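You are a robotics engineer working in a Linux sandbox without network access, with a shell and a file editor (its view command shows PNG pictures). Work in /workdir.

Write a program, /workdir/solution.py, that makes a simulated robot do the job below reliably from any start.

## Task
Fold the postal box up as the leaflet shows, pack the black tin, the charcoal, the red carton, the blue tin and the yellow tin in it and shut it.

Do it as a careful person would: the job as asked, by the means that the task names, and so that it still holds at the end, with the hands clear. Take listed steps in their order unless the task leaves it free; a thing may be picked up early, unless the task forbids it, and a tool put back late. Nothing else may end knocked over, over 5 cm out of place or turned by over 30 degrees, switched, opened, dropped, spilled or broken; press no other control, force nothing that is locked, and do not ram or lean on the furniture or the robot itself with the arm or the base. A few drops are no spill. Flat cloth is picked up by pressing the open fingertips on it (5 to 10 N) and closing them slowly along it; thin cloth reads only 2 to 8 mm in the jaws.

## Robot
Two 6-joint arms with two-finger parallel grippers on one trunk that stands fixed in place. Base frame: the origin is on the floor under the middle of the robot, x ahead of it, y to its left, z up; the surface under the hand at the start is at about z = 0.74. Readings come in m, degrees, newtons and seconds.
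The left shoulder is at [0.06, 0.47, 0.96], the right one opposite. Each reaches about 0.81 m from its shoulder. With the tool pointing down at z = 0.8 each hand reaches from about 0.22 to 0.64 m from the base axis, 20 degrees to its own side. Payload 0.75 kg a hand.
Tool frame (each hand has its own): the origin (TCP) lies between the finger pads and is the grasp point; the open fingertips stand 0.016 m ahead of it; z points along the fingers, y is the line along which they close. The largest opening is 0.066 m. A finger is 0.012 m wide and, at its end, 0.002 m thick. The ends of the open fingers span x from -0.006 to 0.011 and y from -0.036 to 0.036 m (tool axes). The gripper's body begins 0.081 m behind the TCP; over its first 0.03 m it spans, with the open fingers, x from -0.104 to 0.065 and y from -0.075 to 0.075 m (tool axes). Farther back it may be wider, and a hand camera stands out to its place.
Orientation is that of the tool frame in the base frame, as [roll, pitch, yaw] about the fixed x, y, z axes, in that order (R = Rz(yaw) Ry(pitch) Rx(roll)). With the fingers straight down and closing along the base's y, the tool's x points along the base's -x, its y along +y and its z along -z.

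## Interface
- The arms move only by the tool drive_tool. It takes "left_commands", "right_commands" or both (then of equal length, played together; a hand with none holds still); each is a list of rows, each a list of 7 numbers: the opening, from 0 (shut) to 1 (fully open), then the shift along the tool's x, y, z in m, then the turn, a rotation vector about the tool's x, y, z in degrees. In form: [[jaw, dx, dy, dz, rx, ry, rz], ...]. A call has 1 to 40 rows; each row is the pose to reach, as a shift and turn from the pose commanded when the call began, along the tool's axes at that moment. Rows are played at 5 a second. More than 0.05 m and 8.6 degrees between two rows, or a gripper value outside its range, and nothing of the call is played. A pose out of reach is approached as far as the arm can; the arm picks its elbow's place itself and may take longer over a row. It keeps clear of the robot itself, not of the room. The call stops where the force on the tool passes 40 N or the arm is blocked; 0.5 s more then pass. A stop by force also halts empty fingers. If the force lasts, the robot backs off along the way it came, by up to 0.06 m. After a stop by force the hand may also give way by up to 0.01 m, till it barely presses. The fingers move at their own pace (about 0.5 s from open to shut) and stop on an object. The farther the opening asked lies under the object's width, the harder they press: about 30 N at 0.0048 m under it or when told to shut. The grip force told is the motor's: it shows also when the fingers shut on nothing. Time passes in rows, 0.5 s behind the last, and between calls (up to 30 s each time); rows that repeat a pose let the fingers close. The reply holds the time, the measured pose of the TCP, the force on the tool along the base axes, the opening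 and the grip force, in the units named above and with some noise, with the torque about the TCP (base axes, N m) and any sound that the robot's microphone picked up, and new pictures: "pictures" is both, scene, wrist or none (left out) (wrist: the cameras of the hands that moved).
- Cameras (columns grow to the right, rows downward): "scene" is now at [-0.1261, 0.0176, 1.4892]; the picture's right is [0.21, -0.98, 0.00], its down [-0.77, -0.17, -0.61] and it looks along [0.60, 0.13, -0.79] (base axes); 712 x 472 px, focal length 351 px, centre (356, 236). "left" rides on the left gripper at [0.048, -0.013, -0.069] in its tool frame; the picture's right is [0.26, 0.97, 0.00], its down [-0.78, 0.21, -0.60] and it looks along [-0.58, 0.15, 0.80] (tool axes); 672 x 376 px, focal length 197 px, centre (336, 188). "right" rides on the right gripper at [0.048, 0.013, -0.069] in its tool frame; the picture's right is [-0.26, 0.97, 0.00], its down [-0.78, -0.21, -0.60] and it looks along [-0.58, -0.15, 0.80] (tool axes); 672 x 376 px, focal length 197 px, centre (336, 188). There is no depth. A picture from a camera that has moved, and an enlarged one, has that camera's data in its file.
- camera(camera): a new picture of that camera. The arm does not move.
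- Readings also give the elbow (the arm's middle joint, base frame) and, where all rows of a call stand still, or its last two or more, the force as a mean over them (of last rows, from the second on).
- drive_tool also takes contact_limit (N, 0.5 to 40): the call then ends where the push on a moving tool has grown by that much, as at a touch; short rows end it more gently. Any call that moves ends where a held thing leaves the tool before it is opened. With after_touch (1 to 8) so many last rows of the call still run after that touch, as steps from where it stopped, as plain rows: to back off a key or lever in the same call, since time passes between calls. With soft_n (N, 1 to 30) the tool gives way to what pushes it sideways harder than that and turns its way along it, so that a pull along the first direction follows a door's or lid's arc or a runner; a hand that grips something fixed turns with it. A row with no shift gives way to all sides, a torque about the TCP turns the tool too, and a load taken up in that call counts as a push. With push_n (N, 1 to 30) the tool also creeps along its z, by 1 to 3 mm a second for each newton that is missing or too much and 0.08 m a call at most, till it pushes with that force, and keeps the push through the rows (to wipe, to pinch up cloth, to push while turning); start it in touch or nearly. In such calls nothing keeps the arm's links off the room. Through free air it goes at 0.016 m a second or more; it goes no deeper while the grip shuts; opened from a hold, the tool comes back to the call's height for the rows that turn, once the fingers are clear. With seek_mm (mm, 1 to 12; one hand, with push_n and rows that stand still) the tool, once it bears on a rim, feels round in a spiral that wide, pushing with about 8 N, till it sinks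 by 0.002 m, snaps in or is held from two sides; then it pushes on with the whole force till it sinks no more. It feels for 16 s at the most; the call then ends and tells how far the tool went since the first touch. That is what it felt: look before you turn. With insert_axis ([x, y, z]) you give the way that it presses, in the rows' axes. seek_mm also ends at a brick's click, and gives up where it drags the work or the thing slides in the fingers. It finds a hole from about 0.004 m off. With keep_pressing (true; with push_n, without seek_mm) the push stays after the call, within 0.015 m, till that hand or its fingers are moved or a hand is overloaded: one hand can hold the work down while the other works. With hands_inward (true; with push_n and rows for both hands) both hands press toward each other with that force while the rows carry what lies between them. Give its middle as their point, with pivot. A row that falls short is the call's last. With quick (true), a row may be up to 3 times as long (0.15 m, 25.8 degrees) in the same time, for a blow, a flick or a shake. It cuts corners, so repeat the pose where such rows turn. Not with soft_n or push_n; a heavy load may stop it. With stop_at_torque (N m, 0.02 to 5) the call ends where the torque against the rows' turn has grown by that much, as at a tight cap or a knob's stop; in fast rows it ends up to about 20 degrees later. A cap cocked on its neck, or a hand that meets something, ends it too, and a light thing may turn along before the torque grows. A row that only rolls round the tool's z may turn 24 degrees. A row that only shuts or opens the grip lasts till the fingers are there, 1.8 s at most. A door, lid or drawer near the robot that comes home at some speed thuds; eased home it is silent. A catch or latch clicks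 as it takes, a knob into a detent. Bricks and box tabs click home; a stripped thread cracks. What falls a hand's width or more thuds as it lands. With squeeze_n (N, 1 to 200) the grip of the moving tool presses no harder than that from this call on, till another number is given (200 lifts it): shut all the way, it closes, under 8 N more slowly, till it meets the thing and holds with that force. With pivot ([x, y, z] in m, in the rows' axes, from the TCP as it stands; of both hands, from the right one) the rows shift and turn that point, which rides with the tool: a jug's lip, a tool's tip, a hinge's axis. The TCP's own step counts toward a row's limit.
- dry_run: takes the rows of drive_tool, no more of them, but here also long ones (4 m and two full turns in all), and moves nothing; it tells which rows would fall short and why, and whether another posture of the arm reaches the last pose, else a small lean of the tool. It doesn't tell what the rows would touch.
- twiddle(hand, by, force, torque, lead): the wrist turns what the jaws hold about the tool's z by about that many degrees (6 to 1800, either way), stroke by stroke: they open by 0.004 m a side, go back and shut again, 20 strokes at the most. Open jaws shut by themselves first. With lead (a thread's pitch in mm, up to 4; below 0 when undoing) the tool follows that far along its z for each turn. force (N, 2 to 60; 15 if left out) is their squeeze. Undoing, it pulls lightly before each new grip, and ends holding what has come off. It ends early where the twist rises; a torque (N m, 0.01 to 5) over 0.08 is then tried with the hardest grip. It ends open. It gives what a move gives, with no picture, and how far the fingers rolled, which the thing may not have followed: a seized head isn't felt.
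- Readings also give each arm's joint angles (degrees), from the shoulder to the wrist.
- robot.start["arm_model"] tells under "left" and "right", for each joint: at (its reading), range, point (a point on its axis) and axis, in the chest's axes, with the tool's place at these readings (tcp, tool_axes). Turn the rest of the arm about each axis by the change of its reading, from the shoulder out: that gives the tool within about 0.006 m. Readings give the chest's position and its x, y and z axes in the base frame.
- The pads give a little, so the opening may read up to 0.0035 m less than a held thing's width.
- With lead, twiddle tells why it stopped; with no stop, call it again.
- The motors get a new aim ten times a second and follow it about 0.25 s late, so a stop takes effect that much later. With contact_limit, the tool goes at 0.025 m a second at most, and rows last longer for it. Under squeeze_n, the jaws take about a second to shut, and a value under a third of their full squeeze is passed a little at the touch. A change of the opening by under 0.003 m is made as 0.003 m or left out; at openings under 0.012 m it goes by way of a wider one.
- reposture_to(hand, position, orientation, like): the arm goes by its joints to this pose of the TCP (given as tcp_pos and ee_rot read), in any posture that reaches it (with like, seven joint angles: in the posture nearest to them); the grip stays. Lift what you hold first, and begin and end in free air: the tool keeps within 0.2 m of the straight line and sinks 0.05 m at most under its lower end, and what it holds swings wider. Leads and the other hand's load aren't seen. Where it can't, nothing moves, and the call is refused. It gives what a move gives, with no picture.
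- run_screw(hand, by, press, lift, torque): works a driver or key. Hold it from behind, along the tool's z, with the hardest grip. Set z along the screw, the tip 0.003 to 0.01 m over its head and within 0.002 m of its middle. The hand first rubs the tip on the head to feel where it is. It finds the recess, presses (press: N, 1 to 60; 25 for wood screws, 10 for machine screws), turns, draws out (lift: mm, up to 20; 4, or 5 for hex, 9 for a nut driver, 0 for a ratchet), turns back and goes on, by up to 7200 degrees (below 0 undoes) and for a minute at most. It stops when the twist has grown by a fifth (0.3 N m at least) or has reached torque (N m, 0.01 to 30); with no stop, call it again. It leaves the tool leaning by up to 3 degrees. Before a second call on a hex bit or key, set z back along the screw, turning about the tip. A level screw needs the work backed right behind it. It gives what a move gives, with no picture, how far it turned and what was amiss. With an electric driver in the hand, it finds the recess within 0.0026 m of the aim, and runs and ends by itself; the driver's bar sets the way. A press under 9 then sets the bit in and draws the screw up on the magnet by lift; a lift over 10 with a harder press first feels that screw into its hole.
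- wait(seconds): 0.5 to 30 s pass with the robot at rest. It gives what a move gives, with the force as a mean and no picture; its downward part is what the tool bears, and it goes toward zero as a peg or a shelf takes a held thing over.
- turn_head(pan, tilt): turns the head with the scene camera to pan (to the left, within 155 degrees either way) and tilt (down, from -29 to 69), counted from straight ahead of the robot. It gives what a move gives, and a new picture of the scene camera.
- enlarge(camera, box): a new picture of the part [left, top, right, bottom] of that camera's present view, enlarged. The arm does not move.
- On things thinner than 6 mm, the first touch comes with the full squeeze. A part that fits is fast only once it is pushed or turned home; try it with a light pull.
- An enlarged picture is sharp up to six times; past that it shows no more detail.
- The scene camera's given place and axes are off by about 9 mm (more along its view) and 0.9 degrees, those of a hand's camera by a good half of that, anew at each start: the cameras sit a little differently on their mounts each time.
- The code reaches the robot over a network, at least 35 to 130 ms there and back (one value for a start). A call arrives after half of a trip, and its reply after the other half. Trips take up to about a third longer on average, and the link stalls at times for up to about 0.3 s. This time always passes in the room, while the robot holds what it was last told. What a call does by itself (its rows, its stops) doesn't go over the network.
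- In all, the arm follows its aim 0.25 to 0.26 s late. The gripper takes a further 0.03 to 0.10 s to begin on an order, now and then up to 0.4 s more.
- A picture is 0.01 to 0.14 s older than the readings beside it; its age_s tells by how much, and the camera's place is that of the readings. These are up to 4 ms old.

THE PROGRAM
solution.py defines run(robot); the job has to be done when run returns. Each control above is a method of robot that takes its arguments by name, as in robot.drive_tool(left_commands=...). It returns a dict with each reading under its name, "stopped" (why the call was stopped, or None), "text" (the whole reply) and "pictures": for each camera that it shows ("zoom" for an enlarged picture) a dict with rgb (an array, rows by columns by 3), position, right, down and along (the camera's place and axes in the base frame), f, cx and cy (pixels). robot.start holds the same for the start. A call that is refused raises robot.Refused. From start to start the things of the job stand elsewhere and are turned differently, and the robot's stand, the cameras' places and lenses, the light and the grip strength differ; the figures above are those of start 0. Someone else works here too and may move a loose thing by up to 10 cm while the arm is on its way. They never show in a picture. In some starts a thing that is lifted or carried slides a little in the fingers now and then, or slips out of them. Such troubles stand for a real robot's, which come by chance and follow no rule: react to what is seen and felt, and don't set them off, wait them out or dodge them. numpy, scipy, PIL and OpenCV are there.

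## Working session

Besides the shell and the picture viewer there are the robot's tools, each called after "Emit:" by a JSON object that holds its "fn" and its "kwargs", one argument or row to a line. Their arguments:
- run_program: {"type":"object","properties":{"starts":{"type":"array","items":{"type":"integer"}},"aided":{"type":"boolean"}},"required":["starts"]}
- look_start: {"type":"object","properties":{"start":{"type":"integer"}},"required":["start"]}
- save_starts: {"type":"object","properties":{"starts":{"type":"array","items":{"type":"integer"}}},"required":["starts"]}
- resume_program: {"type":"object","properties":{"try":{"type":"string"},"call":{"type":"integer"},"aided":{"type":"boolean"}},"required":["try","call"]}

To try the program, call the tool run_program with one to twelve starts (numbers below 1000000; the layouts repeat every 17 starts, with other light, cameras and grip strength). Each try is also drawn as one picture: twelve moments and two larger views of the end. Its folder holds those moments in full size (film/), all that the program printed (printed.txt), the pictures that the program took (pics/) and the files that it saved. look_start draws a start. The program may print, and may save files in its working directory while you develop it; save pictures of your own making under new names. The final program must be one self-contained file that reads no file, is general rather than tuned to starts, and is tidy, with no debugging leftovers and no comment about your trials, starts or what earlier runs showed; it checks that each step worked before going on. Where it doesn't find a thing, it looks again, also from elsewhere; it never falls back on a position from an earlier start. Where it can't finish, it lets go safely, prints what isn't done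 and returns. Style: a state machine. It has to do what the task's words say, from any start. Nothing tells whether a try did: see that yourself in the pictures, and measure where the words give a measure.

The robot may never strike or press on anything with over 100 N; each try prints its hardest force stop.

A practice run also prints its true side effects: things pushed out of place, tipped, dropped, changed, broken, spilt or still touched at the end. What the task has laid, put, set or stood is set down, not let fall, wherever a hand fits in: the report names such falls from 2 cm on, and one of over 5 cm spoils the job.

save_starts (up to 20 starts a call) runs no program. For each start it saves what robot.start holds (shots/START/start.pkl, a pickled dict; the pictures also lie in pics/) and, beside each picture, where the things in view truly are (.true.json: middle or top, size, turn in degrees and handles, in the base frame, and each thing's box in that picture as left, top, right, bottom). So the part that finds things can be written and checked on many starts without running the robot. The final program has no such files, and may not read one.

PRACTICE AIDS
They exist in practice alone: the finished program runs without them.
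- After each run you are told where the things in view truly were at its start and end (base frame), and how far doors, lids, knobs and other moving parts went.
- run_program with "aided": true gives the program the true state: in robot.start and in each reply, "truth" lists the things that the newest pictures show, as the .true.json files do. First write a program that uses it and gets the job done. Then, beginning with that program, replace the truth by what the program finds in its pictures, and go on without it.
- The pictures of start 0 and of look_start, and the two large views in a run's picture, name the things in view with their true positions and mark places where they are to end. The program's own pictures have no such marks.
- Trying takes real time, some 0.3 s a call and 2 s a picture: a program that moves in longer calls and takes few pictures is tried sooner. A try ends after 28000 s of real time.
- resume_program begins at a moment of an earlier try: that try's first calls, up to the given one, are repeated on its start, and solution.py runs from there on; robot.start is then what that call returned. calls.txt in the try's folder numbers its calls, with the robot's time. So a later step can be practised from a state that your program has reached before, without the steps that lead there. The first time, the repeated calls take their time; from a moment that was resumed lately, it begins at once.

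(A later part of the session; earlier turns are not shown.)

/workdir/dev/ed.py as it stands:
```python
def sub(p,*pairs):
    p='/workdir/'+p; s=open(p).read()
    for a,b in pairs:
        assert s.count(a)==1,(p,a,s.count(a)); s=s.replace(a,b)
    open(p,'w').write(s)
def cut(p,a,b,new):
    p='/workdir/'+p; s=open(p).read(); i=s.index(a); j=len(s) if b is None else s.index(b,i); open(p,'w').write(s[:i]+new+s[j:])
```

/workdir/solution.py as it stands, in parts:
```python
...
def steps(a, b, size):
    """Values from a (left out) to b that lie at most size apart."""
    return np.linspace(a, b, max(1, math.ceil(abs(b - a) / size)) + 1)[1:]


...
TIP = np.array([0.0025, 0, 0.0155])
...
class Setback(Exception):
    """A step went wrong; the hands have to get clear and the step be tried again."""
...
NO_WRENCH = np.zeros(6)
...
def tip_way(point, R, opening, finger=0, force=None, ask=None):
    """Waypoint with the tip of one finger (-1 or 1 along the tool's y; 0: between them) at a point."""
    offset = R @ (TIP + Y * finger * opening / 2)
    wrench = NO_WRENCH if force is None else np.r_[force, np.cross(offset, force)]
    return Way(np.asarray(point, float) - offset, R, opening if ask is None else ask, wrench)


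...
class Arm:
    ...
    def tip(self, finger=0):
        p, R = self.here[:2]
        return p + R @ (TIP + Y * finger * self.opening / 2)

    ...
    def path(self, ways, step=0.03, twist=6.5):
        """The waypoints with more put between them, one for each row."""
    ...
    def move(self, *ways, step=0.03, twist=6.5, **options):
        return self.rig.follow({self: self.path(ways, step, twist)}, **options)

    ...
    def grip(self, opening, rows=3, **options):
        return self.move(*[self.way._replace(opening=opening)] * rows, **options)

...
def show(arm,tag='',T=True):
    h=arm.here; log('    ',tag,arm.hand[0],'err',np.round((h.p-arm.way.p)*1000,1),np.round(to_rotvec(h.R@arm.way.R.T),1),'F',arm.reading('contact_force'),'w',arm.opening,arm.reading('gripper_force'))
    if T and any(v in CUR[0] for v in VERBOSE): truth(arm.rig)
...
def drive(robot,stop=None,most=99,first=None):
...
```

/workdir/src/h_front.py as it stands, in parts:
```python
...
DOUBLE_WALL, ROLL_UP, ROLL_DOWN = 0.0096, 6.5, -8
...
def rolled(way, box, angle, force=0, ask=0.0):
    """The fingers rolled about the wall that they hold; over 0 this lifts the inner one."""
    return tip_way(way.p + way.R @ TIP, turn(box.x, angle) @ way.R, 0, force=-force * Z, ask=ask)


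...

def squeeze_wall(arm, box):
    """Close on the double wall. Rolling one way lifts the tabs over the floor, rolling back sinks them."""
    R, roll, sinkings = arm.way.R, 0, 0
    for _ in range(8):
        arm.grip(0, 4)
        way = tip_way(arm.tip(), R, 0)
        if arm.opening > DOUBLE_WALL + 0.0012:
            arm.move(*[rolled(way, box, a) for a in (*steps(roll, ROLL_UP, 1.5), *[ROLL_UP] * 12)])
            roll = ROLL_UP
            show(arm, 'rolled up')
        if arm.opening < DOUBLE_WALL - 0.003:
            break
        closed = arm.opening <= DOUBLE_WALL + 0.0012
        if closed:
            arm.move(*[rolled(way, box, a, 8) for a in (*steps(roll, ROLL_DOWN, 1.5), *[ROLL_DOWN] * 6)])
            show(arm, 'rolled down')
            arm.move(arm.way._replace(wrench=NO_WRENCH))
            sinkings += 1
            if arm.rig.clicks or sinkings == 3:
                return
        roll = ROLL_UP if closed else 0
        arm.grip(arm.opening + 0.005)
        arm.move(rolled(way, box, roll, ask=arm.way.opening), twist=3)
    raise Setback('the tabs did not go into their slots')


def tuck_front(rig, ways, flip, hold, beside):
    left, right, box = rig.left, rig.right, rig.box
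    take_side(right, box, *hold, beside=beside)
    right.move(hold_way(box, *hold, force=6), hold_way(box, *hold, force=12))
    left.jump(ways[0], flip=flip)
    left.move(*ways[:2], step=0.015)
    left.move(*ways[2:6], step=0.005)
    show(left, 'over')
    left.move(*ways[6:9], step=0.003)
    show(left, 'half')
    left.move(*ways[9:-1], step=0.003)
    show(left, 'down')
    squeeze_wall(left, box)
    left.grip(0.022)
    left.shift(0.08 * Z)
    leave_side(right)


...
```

View /tmp/a.png

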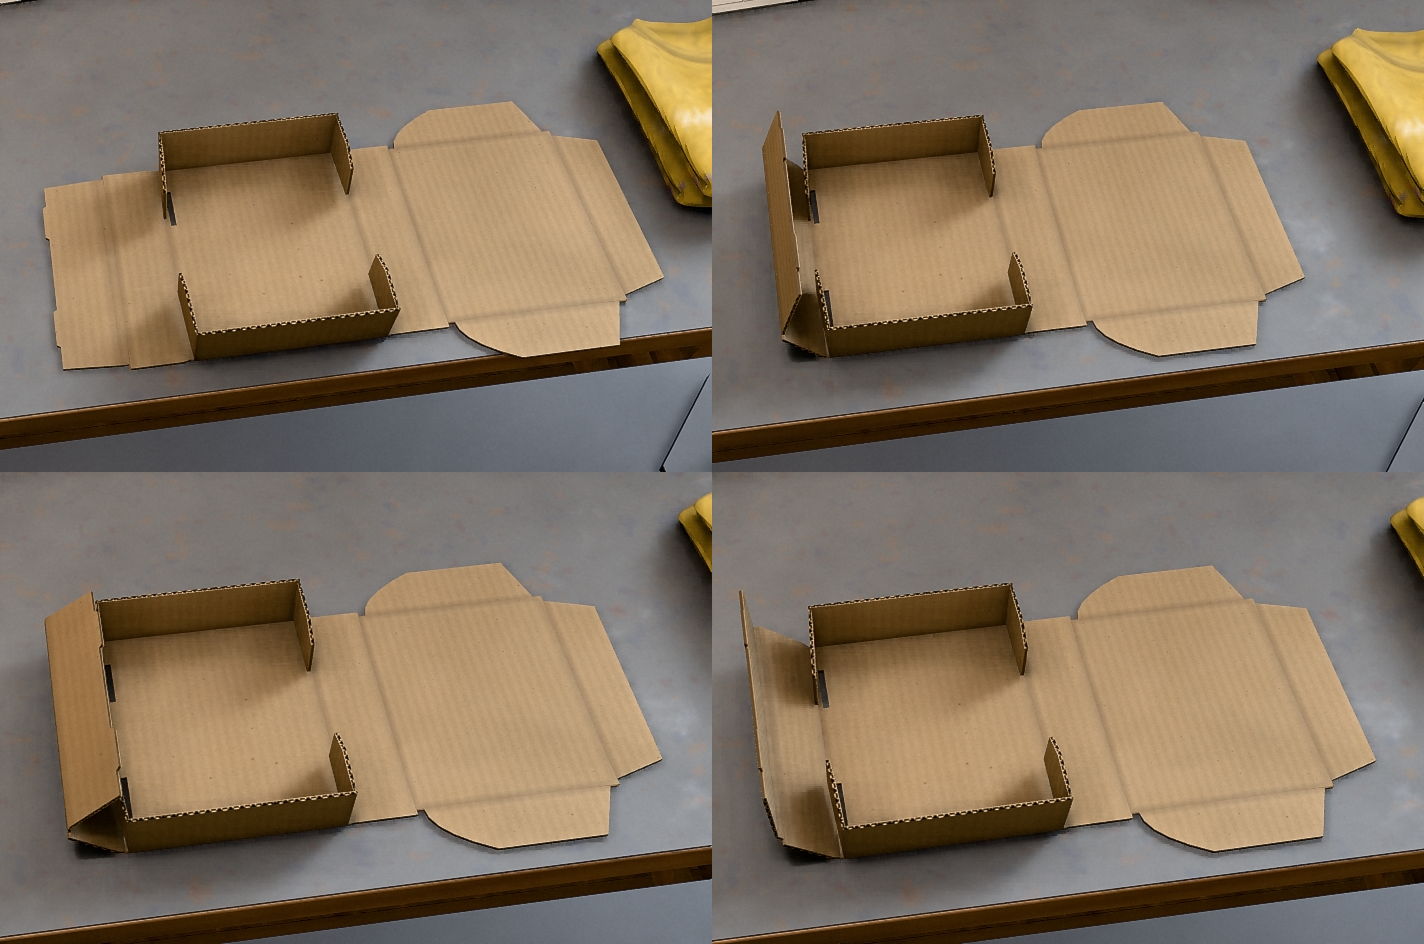

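```bash
cd /workdir && cat dev/mk.py; python3 - <<'E'
import sys; sys.path.insert(0,'dev')
from ed import *
cut('src/h_front.py',"def squeeze_wall","def tuck_front",'''def squeeze_wall(arm, box):
    """Close on the double wall. Rolling one way lifts the tabs over the floor, rolling back sinks them.

    The sloping inner wall drives the fingers up, so they go down again before each new grip.
    """
    R, level, roll, sinkings = arm.way.R, (arm.way.p + arm.way.R @ TIP)[2], 0, 0
    for _ in range(8):
        rise = arm.tip()[2] - level
        if roll or rise > 0.007:
            way = tip_way(arm.tip() - max(0, rise - 0.002) * Z, R, 0)
            arm.grip(arm.opening + 0.005)
            arm.move(*[rolled(way, box, roll * (sinkings > 0), ask=arm.way.opening)] * 2, step=0.004, twist=3)
            show(arm, 'again')
        arm.grip(0, 4)
        way = tip_way(arm.tip(), R, 0)
        if arm.opening > DOUBLE_WALL + 0.0012:
            arm.move(*[rolled(way, box, a) for a in (*steps(roll * (sinkings > 0), ROLL_UP, 1.5), *[ROLL_UP] * 12)])
            show(arm, 'rolled up')
        roll = ROLL_UP
        if arm.opening < DOUBLE_WALL - 0.003:
            break
        if arm.opening <= DOUBLE_WALL + 0.0012:
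            arm.move(*[rolled(way, box, a, 8) for a in (*steps(roll, ROLL_DOWN, 1.5), *[ROLL_DOWN] * 6)])
            show(arm, 'rolled down')
            arm.move(arm.way._replace(wrench=NO_WRENCH))
            sinkings += 1
            if arm.rig.clicks or sinkings == 3:
                return
    raise Setback('the tabs did not go into their slots')


''')
E
cat > dev/tk.py <<'E'
VERBOSE.update(["inner wall","tabs"])
def run(robot): drive(robot,stop='back wall',most=2)
E
python3 dev/mk.py dev/tk.py 094_start118 decide -6; grep -c . solution.py
```

```text
#!/usr/bin/env python3
"""mk.py final | mk.py main.py [try checkpoint-substring [index]]: build solution.py"""
import sys,glob,base64,zlib,py_compile,re
src=''.join(open(f).read() for f in sorted(glob.glob('/workdir/src/*.py')))
if sys.argv[1]=='final':
    out=''.join(l for l in src.splitlines(True) if not l.lstrip().startswith('show(') and '# dev' not in l)
else:
    blob=''
    if len(sys.argv)>2:
        f=sorted(glob.glob(f'/workdir/runs/{sys.argv[2]}*/ck_*{sys.argv[3]}*.pkl'))[int(sys.argv[4]) if len(sys.argv)>4 else -1]
        blob=base64.b64encode(zlib.compress(open(f,'rb').read())).decode(); print('resume',f.split('/')[-2],'call',int(f.split('ck_')[1][:4]),f.split('/')[-1])
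    out=src+'\n'+open('/workdir/dev/dbg.py').read()+f'RESUME={blob!r}\n'+open('/workdir/'+sys.argv[1]).read()
open('/workdir/solution.py','w').write(out)
py_compile.compile('/workdir/solution.py',doraise=True)
resume 094_start118 call 315 ck_0315_decide.pkl
2244
```

```bash
cd /workdir; ls; wc -l src/*
```

```text
__pycache__
bak
dev
pics
runs
shots
solution.py
src
start0
   134 src/a_geom.py
   406 src/b_arm.py
   241 src/c_model.py
   332 src/d_see.py
   212 src/e_sight.py
   237 src/f_sides.py
    80 src/g_ears.py
   181 src/h_front.py
   151 src/i_lid.py
   180 src/j_pack.py
    94 src/k_shut.py
    97 src/l_move.py
   270 src/z_run.py
  2615 total
```

```bash
cd /workdir; cat src/h_front.py; cat dev/tk.py
```

```text
# ----------------------------------------------------------- the front wall
# The right hand lifts the box by a side so that a finger of the left hand gets under the front strip and sweeps it
# up and over. Then the left hand pushes the strip down inside the box, straddles the wall and squeezes the tabs home.

# The angles of the strip's three creases, and the force that it takes to hold them.
SWEEP = [(16, 3, 3, 2), (35, 6, 5, 3), (50, 8, 6, 4), (65, 10, 7, 5), (80, 11, 8, 6), (90, 15, 9, 8), (90, 30, 10, 8),
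         (90, 48, 11, 9), (90, 66, 12, 10), (90, 84, 13, 11)]
SPRING_BACK = [(88, 72, 10, 8), (78, 64, 6, 5), (66, 56, 3, 2), (52, 48, 0, 0), (40, 40, 0, 0)]
TUCK = [(66, 56, 3, 2), (78, 66, 6, 5), (88, 80, 10, 8), (90, 90, 13, 11), (90, 92, 24, 12), (90, 90, 38, 9),
        (90, 86, 54, 6), (90, 80, 70, 4), (90, 74, 88, 2), (90, 70, 104, 0)]
DOUBLE_WALL, ROLL_UP, ROLL_DOWN = 0.0096, 6.5, -8
HOLDS = [(NEAR, 0.025, 20), (NEAR, 0.04, 20), (NEAR, 0.03, 30), (NEAR, 0.02, 38)]


def on_strip(box, x, along, front, top, inner, force):
    """A spot on the outside of the inner wall, and the push there."""
    strip = box.but({'front': front, 'top': top, 'inner': inner})
    return strip.on('inner', x, INNER_Y - along, -CARD / 2), force * strip.frame('inner')[0][:, 2]


def keep_off_plate(*boxes):
    """The robot's plate overhangs the table; card that is raised under it gets caught."""
    for box in boxes:
        x, _, z = np.vstack(box.pieces()).T
        if ((x < PLATE_EDGE - 0.004) & (z > TABLE + 0.05)).any():
            raise Setback('the card is too near the robot')


def hoisted(box, share=1.0):
    return box.but({'z': TABLE + 0.06 * share, 'roll': -6.5 * share})


def sweep_ways(box, x, heading):
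    """The lower fingertip goes in under the strip, along SWEEP, and back out."""
    R, ways = tool_axes(turn(Z, heading) @ box.y, 47), []
    for stage in SWEEP + SPRING_BACK:
        spot, push = on_strip(box, x, 0.025, *stage)
        ways.append(tip_way(spot, R, OPEN, -1, push))
    first = ways[0]._replace(wrench=NO_WRENCH)
    return [shifted(first, -0.065 * box.y + 0.04 * Z), shifted(first, -0.045 * box.y + 0.004 * Z), first, *ways,
            shifted(ways[-1], 0.05 * Z - 0.03 * box.y)]


def tuck_ways(box, x, pitch):
    """The front fingertip pushes the strip over and down; the other finger closes in on the wall from outside."""
    start, _ = on_strip(box, x, 0.033, box['front'], box['top'], box['inner'], 0)
    ways = [tip_way(start - 0.022 * box.y + h * Z, tool_axes(box.y, 10, pitch), OPEN, 1) for h in (0.05, 0)]
    for stage in TUCK:
        spot, push = on_strip(box, x, 0.033, *stage)
        lean = np.interp(stage[2], (38, 88), (10, -2))
        gap = (spot - box(0, -HALF_Y - CARD / 2)) @ box.y / cos(lean)
        opening = min(OPEN, gap + np.interp(stage[2], (10, 13, 24, 38), (0.03, 0.02, 0.006, 0)))
        pinching = np.interp(stage[2], (22, 60), (0, 1))
        ways.append(tip_way(spot, tool_axes(box.y, lean, pitch), opening, 1, push - pinching * (push @ box.y) * box.y,
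                            opening - 0.003 * pinching))
    return ways + [rolled(ways[-1], box, ROLL_DOWN, 8)]


def rolled(way, box, angle, force=0, ask=0.0):
    """The fingers rolled about the wall that they hold; over 0 this lifts the inner one."""
    return tip_way(way.p + way.R @ TIP, turn(box.x, angle) @ way.R, 0, force=-force * Z, ask=ask)


def plan_pair(rig, box, ways_for, options, holds, places):
    """The left hand's waypoints and flip, and how the right one holds the box at each of these places meanwhile."""
    left, right = rig.left, rig.right

    def held(hold):
        return [hold_way(box, *hold, force=12), hold_way(box, *hold, rise=0.065), *[hold_way(b, *hold) for b in places]]

    holds = [hold for hold in holds if right.can(held(hold), NOBODY)]
    for option in options if holds else ():
        ways = ways_for(box, *option)
        for flip in FLIPS:
            if left.strain(ways[::2], flip, NOBODY) <= 0:
                beside = left.body_along(ways[::2], flip)
                for hold in holds:
                    if right.can(held(hold), beside):
                        return ways, flip, hold, beside
    raise Setback('the front wall is out of reach')


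def plan_sweep(rig, box):
    keep_off_plate(hoisted(box))
    return plan_pair(rig, box, sweep_ways, itertools.product((0.065, 0.045), (22, 10, 34)), HOLDS, [hoisted(box)])


def plan_tuck(rig, box):
    return plan_pair(rig, box, tuck_ways, itertools.product((0.015, -0.015, 0.035), (10, 20, 30, 38)),
                     [*HOLDS, (FAR, 0.03, 15)], [])


def sweep_front(rig, ways, flip, hold, beside):
    left, right, box = rig.left, rig.right, rig.box
    entry, sweep, back = ways[:3], ways[3:3 + len(SWEEP)], ways[3 + len(SWEEP):]
    left.jump(entry[0], flip=flip)
    take_side(right, box, *hold, beside=beside)
    right.move(*[hold_way(hoisted(box, k), *hold) for k in steps(0, 1, 0.2)])
    left.move(*entry, entry[-1], step=0.015)
    show(left, 'under')
    right.move(*[hold_way(hoisted(box, k), *hold, force=12 * (1 - k)) for k in steps(1, 0, 0.125)])
    left.move(*sweep, step=0.006)
    rig.call('wait', seconds=5)
    show(left, 'over')
    left.move(*back, step=0.012)
    show(left, 'back')
    leave_side(right)


def squeeze_wall(arm, box):
    """Close on the double wall. Rolling one way lifts the tabs over the floor, rolling back sinks them.

    The sloping inner wall drives the fingers up, so they go down again before each new grip.
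    """
    R, level, roll, sinkings = arm.way.R, (arm.way.p + arm.way.R @ TIP)[2], 0, 0
    for _ in range(8):
        rise = arm.tip()[2] - level
        if roll or rise > 0.007:
            way = tip_way(arm.tip() - max(0, rise - 0.002) * Z, R, 0)
            arm.grip(arm.opening + 0.005)
            arm.move(*[rolled(way, box, roll * (sinkings > 0), ask=arm.way.opening)] * 2, step=0.004, twist=3)
            show(arm, 'again')
        arm.grip(0, 4)
        way = tip_way(arm.tip(), R, 0)
        if arm.opening > DOUBLE_WALL + 0.0012:
            arm.move(*[rolled(way, box, a) for a in (*steps(roll * (sinkings > 0), ROLL_UP, 1.5), *[ROLL_UP] * 12)])
            show(arm, 'rolled up')
        roll = ROLL_UP
        if arm.opening < DOUBLE_WALL - 0.003:
            break
        if arm.opening <= DOUBLE_WALL + 0.0012:
            arm.move(*[rolled(way, box, a, 8) for a in (*steps(roll, ROLL_DOWN, 1.5), *[ROLL_DOWN] * 6)])
            show(arm, 'rolled down')
            arm.move(arm.way._replace(wrench=NO_WRENCH))
            sinkings += 1
            if arm.rig.clicks or sinkings == 3:
                return
    raise Setback('the tabs did not go into their slots')


def tuck_front(rig, ways, flip, hold, beside):
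    left, right, box = rig.left, rig.right, rig.box
    take_side(right, box, *hold, beside=beside)
    right.move(hold_way(box, *hold, force=6), hold_way(box, *hold, force=12))
    left.jump(ways[0], flip=flip)
    left.move(*ways[:2], step=0.015)
    left.move(*ways[2:6], step=0.005)
    show(left, 'over')
    left.move(*ways[6:9], step=0.003)
    show(left, 'half')
    left.move(*ways[9:-1], step=0.003)
    show(left, 'down')
    squeeze_wall(left, box)
    left.grip(0.022)
    left.shift(0.08 * Z)
    leave_side(right)


def seat_ways(box, heading, force):
    """The flat back of the lower finger on top of the wall."""
    R = tool_axes(turn(Z, heading) @ box.y, 52)
    return [tip_way(box(0.015, -0.062, 0.0504 + rise), R, OPEN, -1, push * unit(0.25 * box.y - Z))
            for rise, push in ((0.04, 0), (0.004, 0), (0, force / 3), (0, force / 1.5), (0, force))]


def plan_seat(rig, box):
    """Tabs that have not clicked yet need the harder push."""
    force = 20 if rig.clicks else 27
    return rig.left.first_that_fits(list, [seat_ways(box, heading, force) for heading in (10, 20, 0)]),


def seat_front(rig, ways):
    arm = rig.left
    arm.jump(ways[0], ways)
    show(arm, 'before')
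    arm.move(*ways, *ways[-1:] * 12, step=0.015)
    show(arm, 'seated')
    arm.move(*ways[::-1], step=0.015)
    show(arm, 'after')
VERBOSE.update(["inner wall","tabs"])
def run(robot): drive(robot,stop='back wall',most=2)
```

```bash
cd /workdir; cat src/z_run.py
```

```text
# ------------------------------------------------------------------- the job

# A step of the job: `place` is where the box best stands for it, and `plan` fits it to a place of the box, or fails.
# A fold also has `act` to carry the plan out, the `outcomes` that it may leave, and the creases that are `loose` in it.
Step = namedtuple('Step', 'name place plan act outcomes loose', defaults=[None, [{}], {}])
SWEPT = {'front': 51, 'top': 51, 'inner': 7}
TUCKED = {'front': 90, 'top': 90, 'inner': 90}
TRIES = 5


def side_name(s):
    return 'near' if s == NEAR else 'far'


def side_step(box, s):
    """Each of a side's steps wants a place that will do for the ones after it, while there is a hold to move it by."""
    side, ear, name = ('side', s), ('ear', s, BACK), f'{side_name(s)} side'
    place = Place(0.445, -0.175, 184) if s == NEAR else Place(0.375, -0.185, 165)

    def wrench(rig, box):
        plan_side(s, rig, box.but({side: 28}))
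        plan_side(s, rig, box.but({side: 55}))
        return plan_wrench(s, rig, box)

    def lift(rig, box):
        if box['side', -s] > 70:
            wrench(rig, box.but({ear: 28}))
        return plan_lift(s, rig, box)

    if box[side] > 42:
        return Step(f'fold the {name} up', place, partial(plan_side, s), fold_side,
                    [{side: 89, ear: -8, ('ear', s, FRONT): -15}], {side: (18, 110), ear: (-30, 60)})
    if box[side] > 18:
        return Step(f'raise the {name}', place, partial(plan_side, s), fold_side,
                    [{side: 55}], {side: (0, 80), ear: (-5, 60)})
    if box[ear] > 15:
        return Step(f'bend the {name}', place, wrench, wrench_side, [{side: 29}], {side: (0, 40), ear: (0, 60)})
    return Step(f'lift the back ear of the {name}', place, lift, lift_ear, [{ear: 28}], {ear: (0, 60)})


def ear_step(s, t):
    return Step(f'fold in the {side_name(s)} {"back" if t == BACK else "front"} ear', Place(0.372, -0.195, 180),
                partial(plan_ear, s, t), fold_ear, [{('ear', s, t): 0.585 * EAR_TWIST[t]}], {('ear', s, t): (-30, 110)})


def wing_step(s):
    place = Place(0.395, -0.125, 180) if s == NEAR else Place(0.38, -0.12, 162)
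    return Step(f'fold in the {side_name(s)} wing', place, partial(plan_wing, s), twist,
                [{('wing', s): 91}], {'back': (20, 90), ('wing', s): (0, 110)})


SWEEP_STEP = Step('fold the front wall up', Place(0.39, -0.16, 180), plan_sweep, sweep_front,
                  [SWEPT], {'front': (0, 75), 'top': (0, 75)})
TUCK_STEP = Step('fold the inner wall down', Place(0.39, -0.105, 178), plan_tuck, tuck_front,
                 [TUCKED, dict.fromkeys(TUCKED, 55)])
SEAT_STEP = Step('press the tabs home', Place(0.39, -0.12, 180), plan_seat, seat_front)
RAISE_STEP = Step('fold the back wall up', Place(0.395, -0.125, 180), plan_raise, raise_lid,
                  [{'back': 44, 'lid': 10}], {'back': (0, 90), 'lid': (0, 40)})
FLAP_STEP = Step('fold the flap in', Place(0.39, -0.12, 172), plan_flap, twist,
                 [{'flap': 65}], {'back': (20, 90), 'flap': (0, 110)})
RESEAT_STEP = SEAT_STEP._replace(name='press the tabs home again, as holding the wall loosens them')
SHUT_STEP = Step('shut the lid', Place(0.385, -0.1, 182), plan_shut, shut_lid,
                 [{'back': 89, 'lid': 91, 'flap': 87}], {'back': (35, 92), 'lid': (0, 96)})
PACKING_PLACE = Place(0.355, -0.04, 186, margin=0.002, overhang=0.024)


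class Job:
    """The state machine. Each state is a method that returns the next one; a Setback leads to `recover`."""

    def __init__(self, robot):
        self.rig = Rig(robot)
        self.sight = Sight(self.rig)
        self.tries, self.setbacks, self.seatings, self.folded = Counter(), 0, 0, False
        self.step, self.plan, self.guesses, self.loose = None, None, [], {}
        self.packed = {}
        self.after_setback = 'find_box'

    def run(self, state='find_box'):
        while state:
            try:
                state = getattr(self, state)()
            except (Setback, ValueError, cv2.error) as setback:
                print(f'setback: {setback}')
                state = 'recover' if self.attempt('recover', 8 * TRIES) else 'give_up'

    def attempt(self, what, most=TRIES):
        """Count a try; false once there have been too many."""
        self.tries[what] += 1
        return self.tries[what] <= most

    def park(self):
        self.rig.right.park()
        self.rig.left.park()

    def next_fold(self):
        """The leaflet's first step that the box still lacks before it can be packed."""
        box, clicked = self.rig.box, self.rig.clicks > 0
        flat = [s for s in (NEAR, FAR) if box['side', s] < 70]
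        if flat:
            begun = [s for s in flat if box['side', s] > 18 or box['ear', s, BACK] > 15]
            ready = [s for s in flat if self.plan_for(side_step(box, s))]
            return side_step(box, (begun or ready or flat)[0])
        if box['front'] < 30:
            for s, t in itertools.product((NEAR, FAR), (BACK, FRONT)):
                if box['ear', s, t] < 65:
                    return ear_step(s, t)
            return SWEEP_STEP
        if box['inner'] < 80 or not clicked and self.tries[TUCK_STEP.name] <= self.seatings:
            return TUCK_STEP
        if not clicked or not self.seatings:
            return SEAT_STEP
        if box['back'] < 28:
            return RAISE_STEP
        for s in (NEAR, FAR):
            if box['wing', s] < 75:
                return wing_step(s)
        if box['flap'] < 45:
            return FLAP_STEP
        return None if self.tries[RESEAT_STEP.name] else RESEAT_STEP

    def plan_for(self, step):
        """The step's plan for the box where it stands, if there is one."""
        with suppress(Setback):
            if overhang(self.rig, self.rig.box) < step.place.overhang + 0.008:
                return step.plan(self.rig, self.rig.box)
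        return None

    def heed(self, doubt):
        """Whether to stop for a doubt about a good. One that keeps coming back is overruled every third time."""
        self.tries[doubt] += 1
        return self.tries[doubt] % 3 > 0

    def is_packed(self, good):
        """Whether a good has been set down in the box and still lies there."""
        box = self.rig.box
        return (good.name in self.packed and clear_of_walls(box, good)
                and np.linalg.norm(box.local(good.centre) - self.packed[good.name]) < 0.014)

    # The states.

    def find_box(self):
        if not self.attempt('find the box'):
            return 'give_up'
        self.park()
        self.sight.find_blank()
        self.sight.map_table()
        return 'measure_arms'

    def measure_arms(self):
        self.sight.calibrate(self.rig.right, 14)
        self.sight.calibrate(self.rig.left, 12)
        self.sight.map_table()
        self.after_setback, self.guesses = 'look_round', [self.rig.box]
        return 'decide'

    def look(self):
        """See what the last step has done to the box. The more setbacks in a row, the less the guesses count."""
        self.park()
        head_start = 50 / max(1, self.setbacks) ** 2
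        self.guesses, self.loose = [self.sight.survey(self.guesses, self.loose, head_start)], {}
        return 'decide'

    def look_round(self):
        """After a setback, a good may be what was in the way."""
        self.look()
        if not self.folded:
            with suppress(Setback):
                self.sight.find_goods()
        return 'decide'

    def decide(self):
        if self.step is SHUT_STEP:
            return None if self.rig.box['back'] + self.rig.box['lid'] > 172 else 'fold'
        self.step = self.next_fold()
        self.folded = self.step is None
        return 'find_goods' if self.folded else 'fold'

    def fold(self):
        step, box = self.step, self.rig.box
        plan = self.plan_for(step)
        if plan is None:
            return 'move_box'
        if not self.attempt(step.name):
            return 'give_up'
        self.guesses, self.loose = [box, *map(box.but, step.outcomes)], step.loose
        step.act(self.rig, *plan)
        self.guesses, self.setbacks = self.guesses[1:] + self.guesses[:1], 0
        self.seatings += step is SEAT_STEP
        return 'look'

    def move_box(self):
        if not self.attempt(('move', self.step.name), 4):
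            return 'give_up'
        rig = self.rig
        goal, move, *how = choose_place(rig, self.step.place, self.step.plan)
        self.guesses, self.loose = [goal, rig.box], self.step.loose
        move(rig, goal, *how)
        self.loose, self.setbacks = {}, 0
        rig.goods = {name: carried(good, rig.box, goal) for name, good in rig.goods.items()}
        return 'look'

    def find_goods(self):
        self.sight.find_goods()
        return 'choose_good'

    def choose_good(self):
        """Go on with the first good that isn't packed. One that fell into the box and offers no grip stays there."""
        goods = self.rig.goods.values()
        for good in goods:
            name = f'pack the {good.name}'
            if self.is_packed(good) or not self.attempt(name, 3 * TRIES):
                continue
            if pairs := ways_to_pack(self.rig, good):
                self.step = Step(name, PACKING_PLACE, partial(plan_good, pairs))
                self.plan = self.plan_for(self.step)
                return 'move_box' if self.attempt('bring the box to the goods', 1) or not self.plan else 'reach'
        if not all(map(self.rig.box.holds, goods)):
            raise Setback('a good offers no grip')
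        self.step = SHUT_STEP
        return 'fold'

    def reach(self):
        take = self.plan[0]
        name = take.good.name
        reach_for(self.rig.left, take)
        seen = self.sight.at_hand(take.good)
        if seen is None and self.heed(('gone', name)):
            raise Setback(f'the {name} is not where it was')
        if seen and not lies_ready(take, seen) and self.heed(('shifted', name)):
            self.rig.goods[name] = seen
            return 'choose_good'
        return 'pack'

    def pack(self):
        arm, (take, put) = self.rig.left, self.plan
        name = take.good.name
        self.packed.pop(name, None)
        grip_good(arm, take)
        before = self.sight.hand_view(arm)
        carry_good(arm, take, put)
        same = sameness(before, self.sight.hand_view(arm), take.good)
        print('     at hand same', round(same, 2), take[2:], put.lean)  # dev
        if same < 0.4 and self.heed(('slid', name)):
            raise Setback(f'the {name} has slid in the fingers')
        short = lower_good(arm, put)
        if short > 0.025 or short > 0.005 and self.heed(('blocked', name)):
            raise Setback(f'something is in the way of the {name}')
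        leave_good(arm, put)
        self.rig.goods[name], self.packed[name] = put.good, self.rig.box.local(put.good.centre)
        return 'look'

    def recover(self):
        self.setbacks += 1
        self.rig.back_out()
        return self.after_setback

    def give_up(self):
        self.rig.back_out()
        for arm in (self.rig.right, self.rig.left):
            with suppress(Setback):
                arm.park()
        undone = [] if self.folded else ['folding the box up']
        undone += [f'packing the {name}' for name in GOODS if name not in self.packed]
        print(f'not done: {", ".join([*undone, "shutting the lid"])}')


def run(robot):
    Job(robot).run()
```

Emit:
{"fn": "resume_program", "kwargs": {
  "try": "094_start118",
  "call": 315,
  "aided": true
}}

```text
start 118: the program ran to its end; ended at 676 s after 66 calls; force stops 0; side effects: none; picture: runs/096_start118/film.png
truly, at the start (base frame, m): postal box middle [0.405, -0.167, 0.741], turned -158.0 degrees; black tin middle [0.552, 0.134, 0.758], turned -89.0 degrees; postal box inside top [0.406, -0.169, 0.743], turned -158.0 degrees; charcoal middle [0.478, 0.142, 0.758], turned -96.0 degrees; red carton middle [0.413, 0.148, 0.757], turned -103.0 degrees; blue tin middle [0.352, 0.191, 0.758], turned -96.0 degrees; yellow tin middle [0.315, 0.124, 0.758], turned -96.0 degrees; postal box front wall middle [0.367, -0.069, 0.741], turned to -0.0 degrees (shut 90.0, open 0.0); postal box wall top middle [0.357, -0.044, 0.741], turned to -0.0 degrees (shut 90.0, open 0.0); postal box right front ear middle [0.254, -0.112, 0.741], turned to -0.0 degrees (shut 90.0, open 0.0); order board middle [0.433, 0.146, 0.744], turned -96.0 degrees; postal box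 inner wall middle [0.347, -0.019, 0.741], turned to 0.0 degrees (shut 90.0, open 0.0); postal box right side middle [0.293, -0.212, 0.741], turned to 0.0 degrees (shut 90.0, open 0.0); picture ledge middle [0.505, 0.272, 0.748], turned 0.0 degrees; top rail middle [0.35, 0.35, 0.746], turned -90.0 degrees; postal box left front ear middle [0.478, -0.023, 0.741], turned to -0.0 degrees (shut 90.0, open 0.0)
truly, at the end (base frame, m): postal box middle [0.397, -0.107, 0.742], turned 179.0 degrees; black tin middle [0.552, 0.134, 0.758], turned -89.0 degrees; postal box inside top [0.397, -0.108, 0.743], turned 179.0 degrees; charcoal middle [0.478, 0.142, 0.758], turned -96.0 degrees; red carton middle [0.413, 0.148, 0.757], turned -103.0 degrees; blue tin middle [0.352, 0.191, 0.758], turned -96.0 degrees; yellow tin middle [0.315, 0.124, 0.758], turned -96.0 degrees; ledge peg middle [0.334, 0.49, 0.747], turned -90.0 degrees; wing nut middle [0.335, 0.542, 0.749], turned -90.0 degrees; top rail middle [0.35, 0.35, 0.746], turned -90.0 degrees; wing nut middle [0.335, 0.608, 0.749], turned -90.0 degrees; folded yellow painting shirt middle [0.46, -0.625, 0.771], turned -89.0 degrees; folded yellow painting shirt middle [0.47, -0.621, 0.75], turned -91.0 degrees; easel foot middle [0.5, 0.42, 0.766], turned -90.0 degrees; ledge peg middle [0.334, 0.66, 0.747], turned -90.0 degrees; postal box lid flap middle [0.393, -0.409, 0.742], turned to 0.0 degrees (shut 90.0, open 0.0)
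truly, parts that move: postal box front wall turns from 90 (shut) to 0 (open) degrees: -0 at the start, -2.7 to 90.5 on the way, 89.4 at the end; postal box wall top turns from 90 (shut) to 0 (open) degrees: -0 at the start, -0.3 to 96.4 on the way, 89.5 at the end; postal box right front ear turns from 90 (shut) to 0 (open) degrees: -0 at the start, -20.3 to 146.7 on the way, 89.6 at the end; postal box inner wall turns from 90 (shut) to 0 (open) degrees: 0 at the start, 0 to 110.4 on the way, 89.7 at the end; postal box right side turns from 90 (shut) to 0 (open) degrees: 0 at the start, -0.7 to 143.4 on the way, 89.2 at the end; postal box left front ear turns from 90 (shut) to 0 (open) degrees: -0 at the start, -40.3 to 145.9 on the way, 89.6 at the end; postal box right lid wing turns from 90 (shut) to 0 (open) degrees: 0 at the start, 0 to 0.1 on the way, 0.1 at the end; postal box lid flap turns from 90 (shut) to 0 (open) degrees: 0 at the start, 0 to 0.1 on the way, 0 at the end
halted fold the back wall up
calls 381 t=676 last: fold the back wall up; again: {}
```

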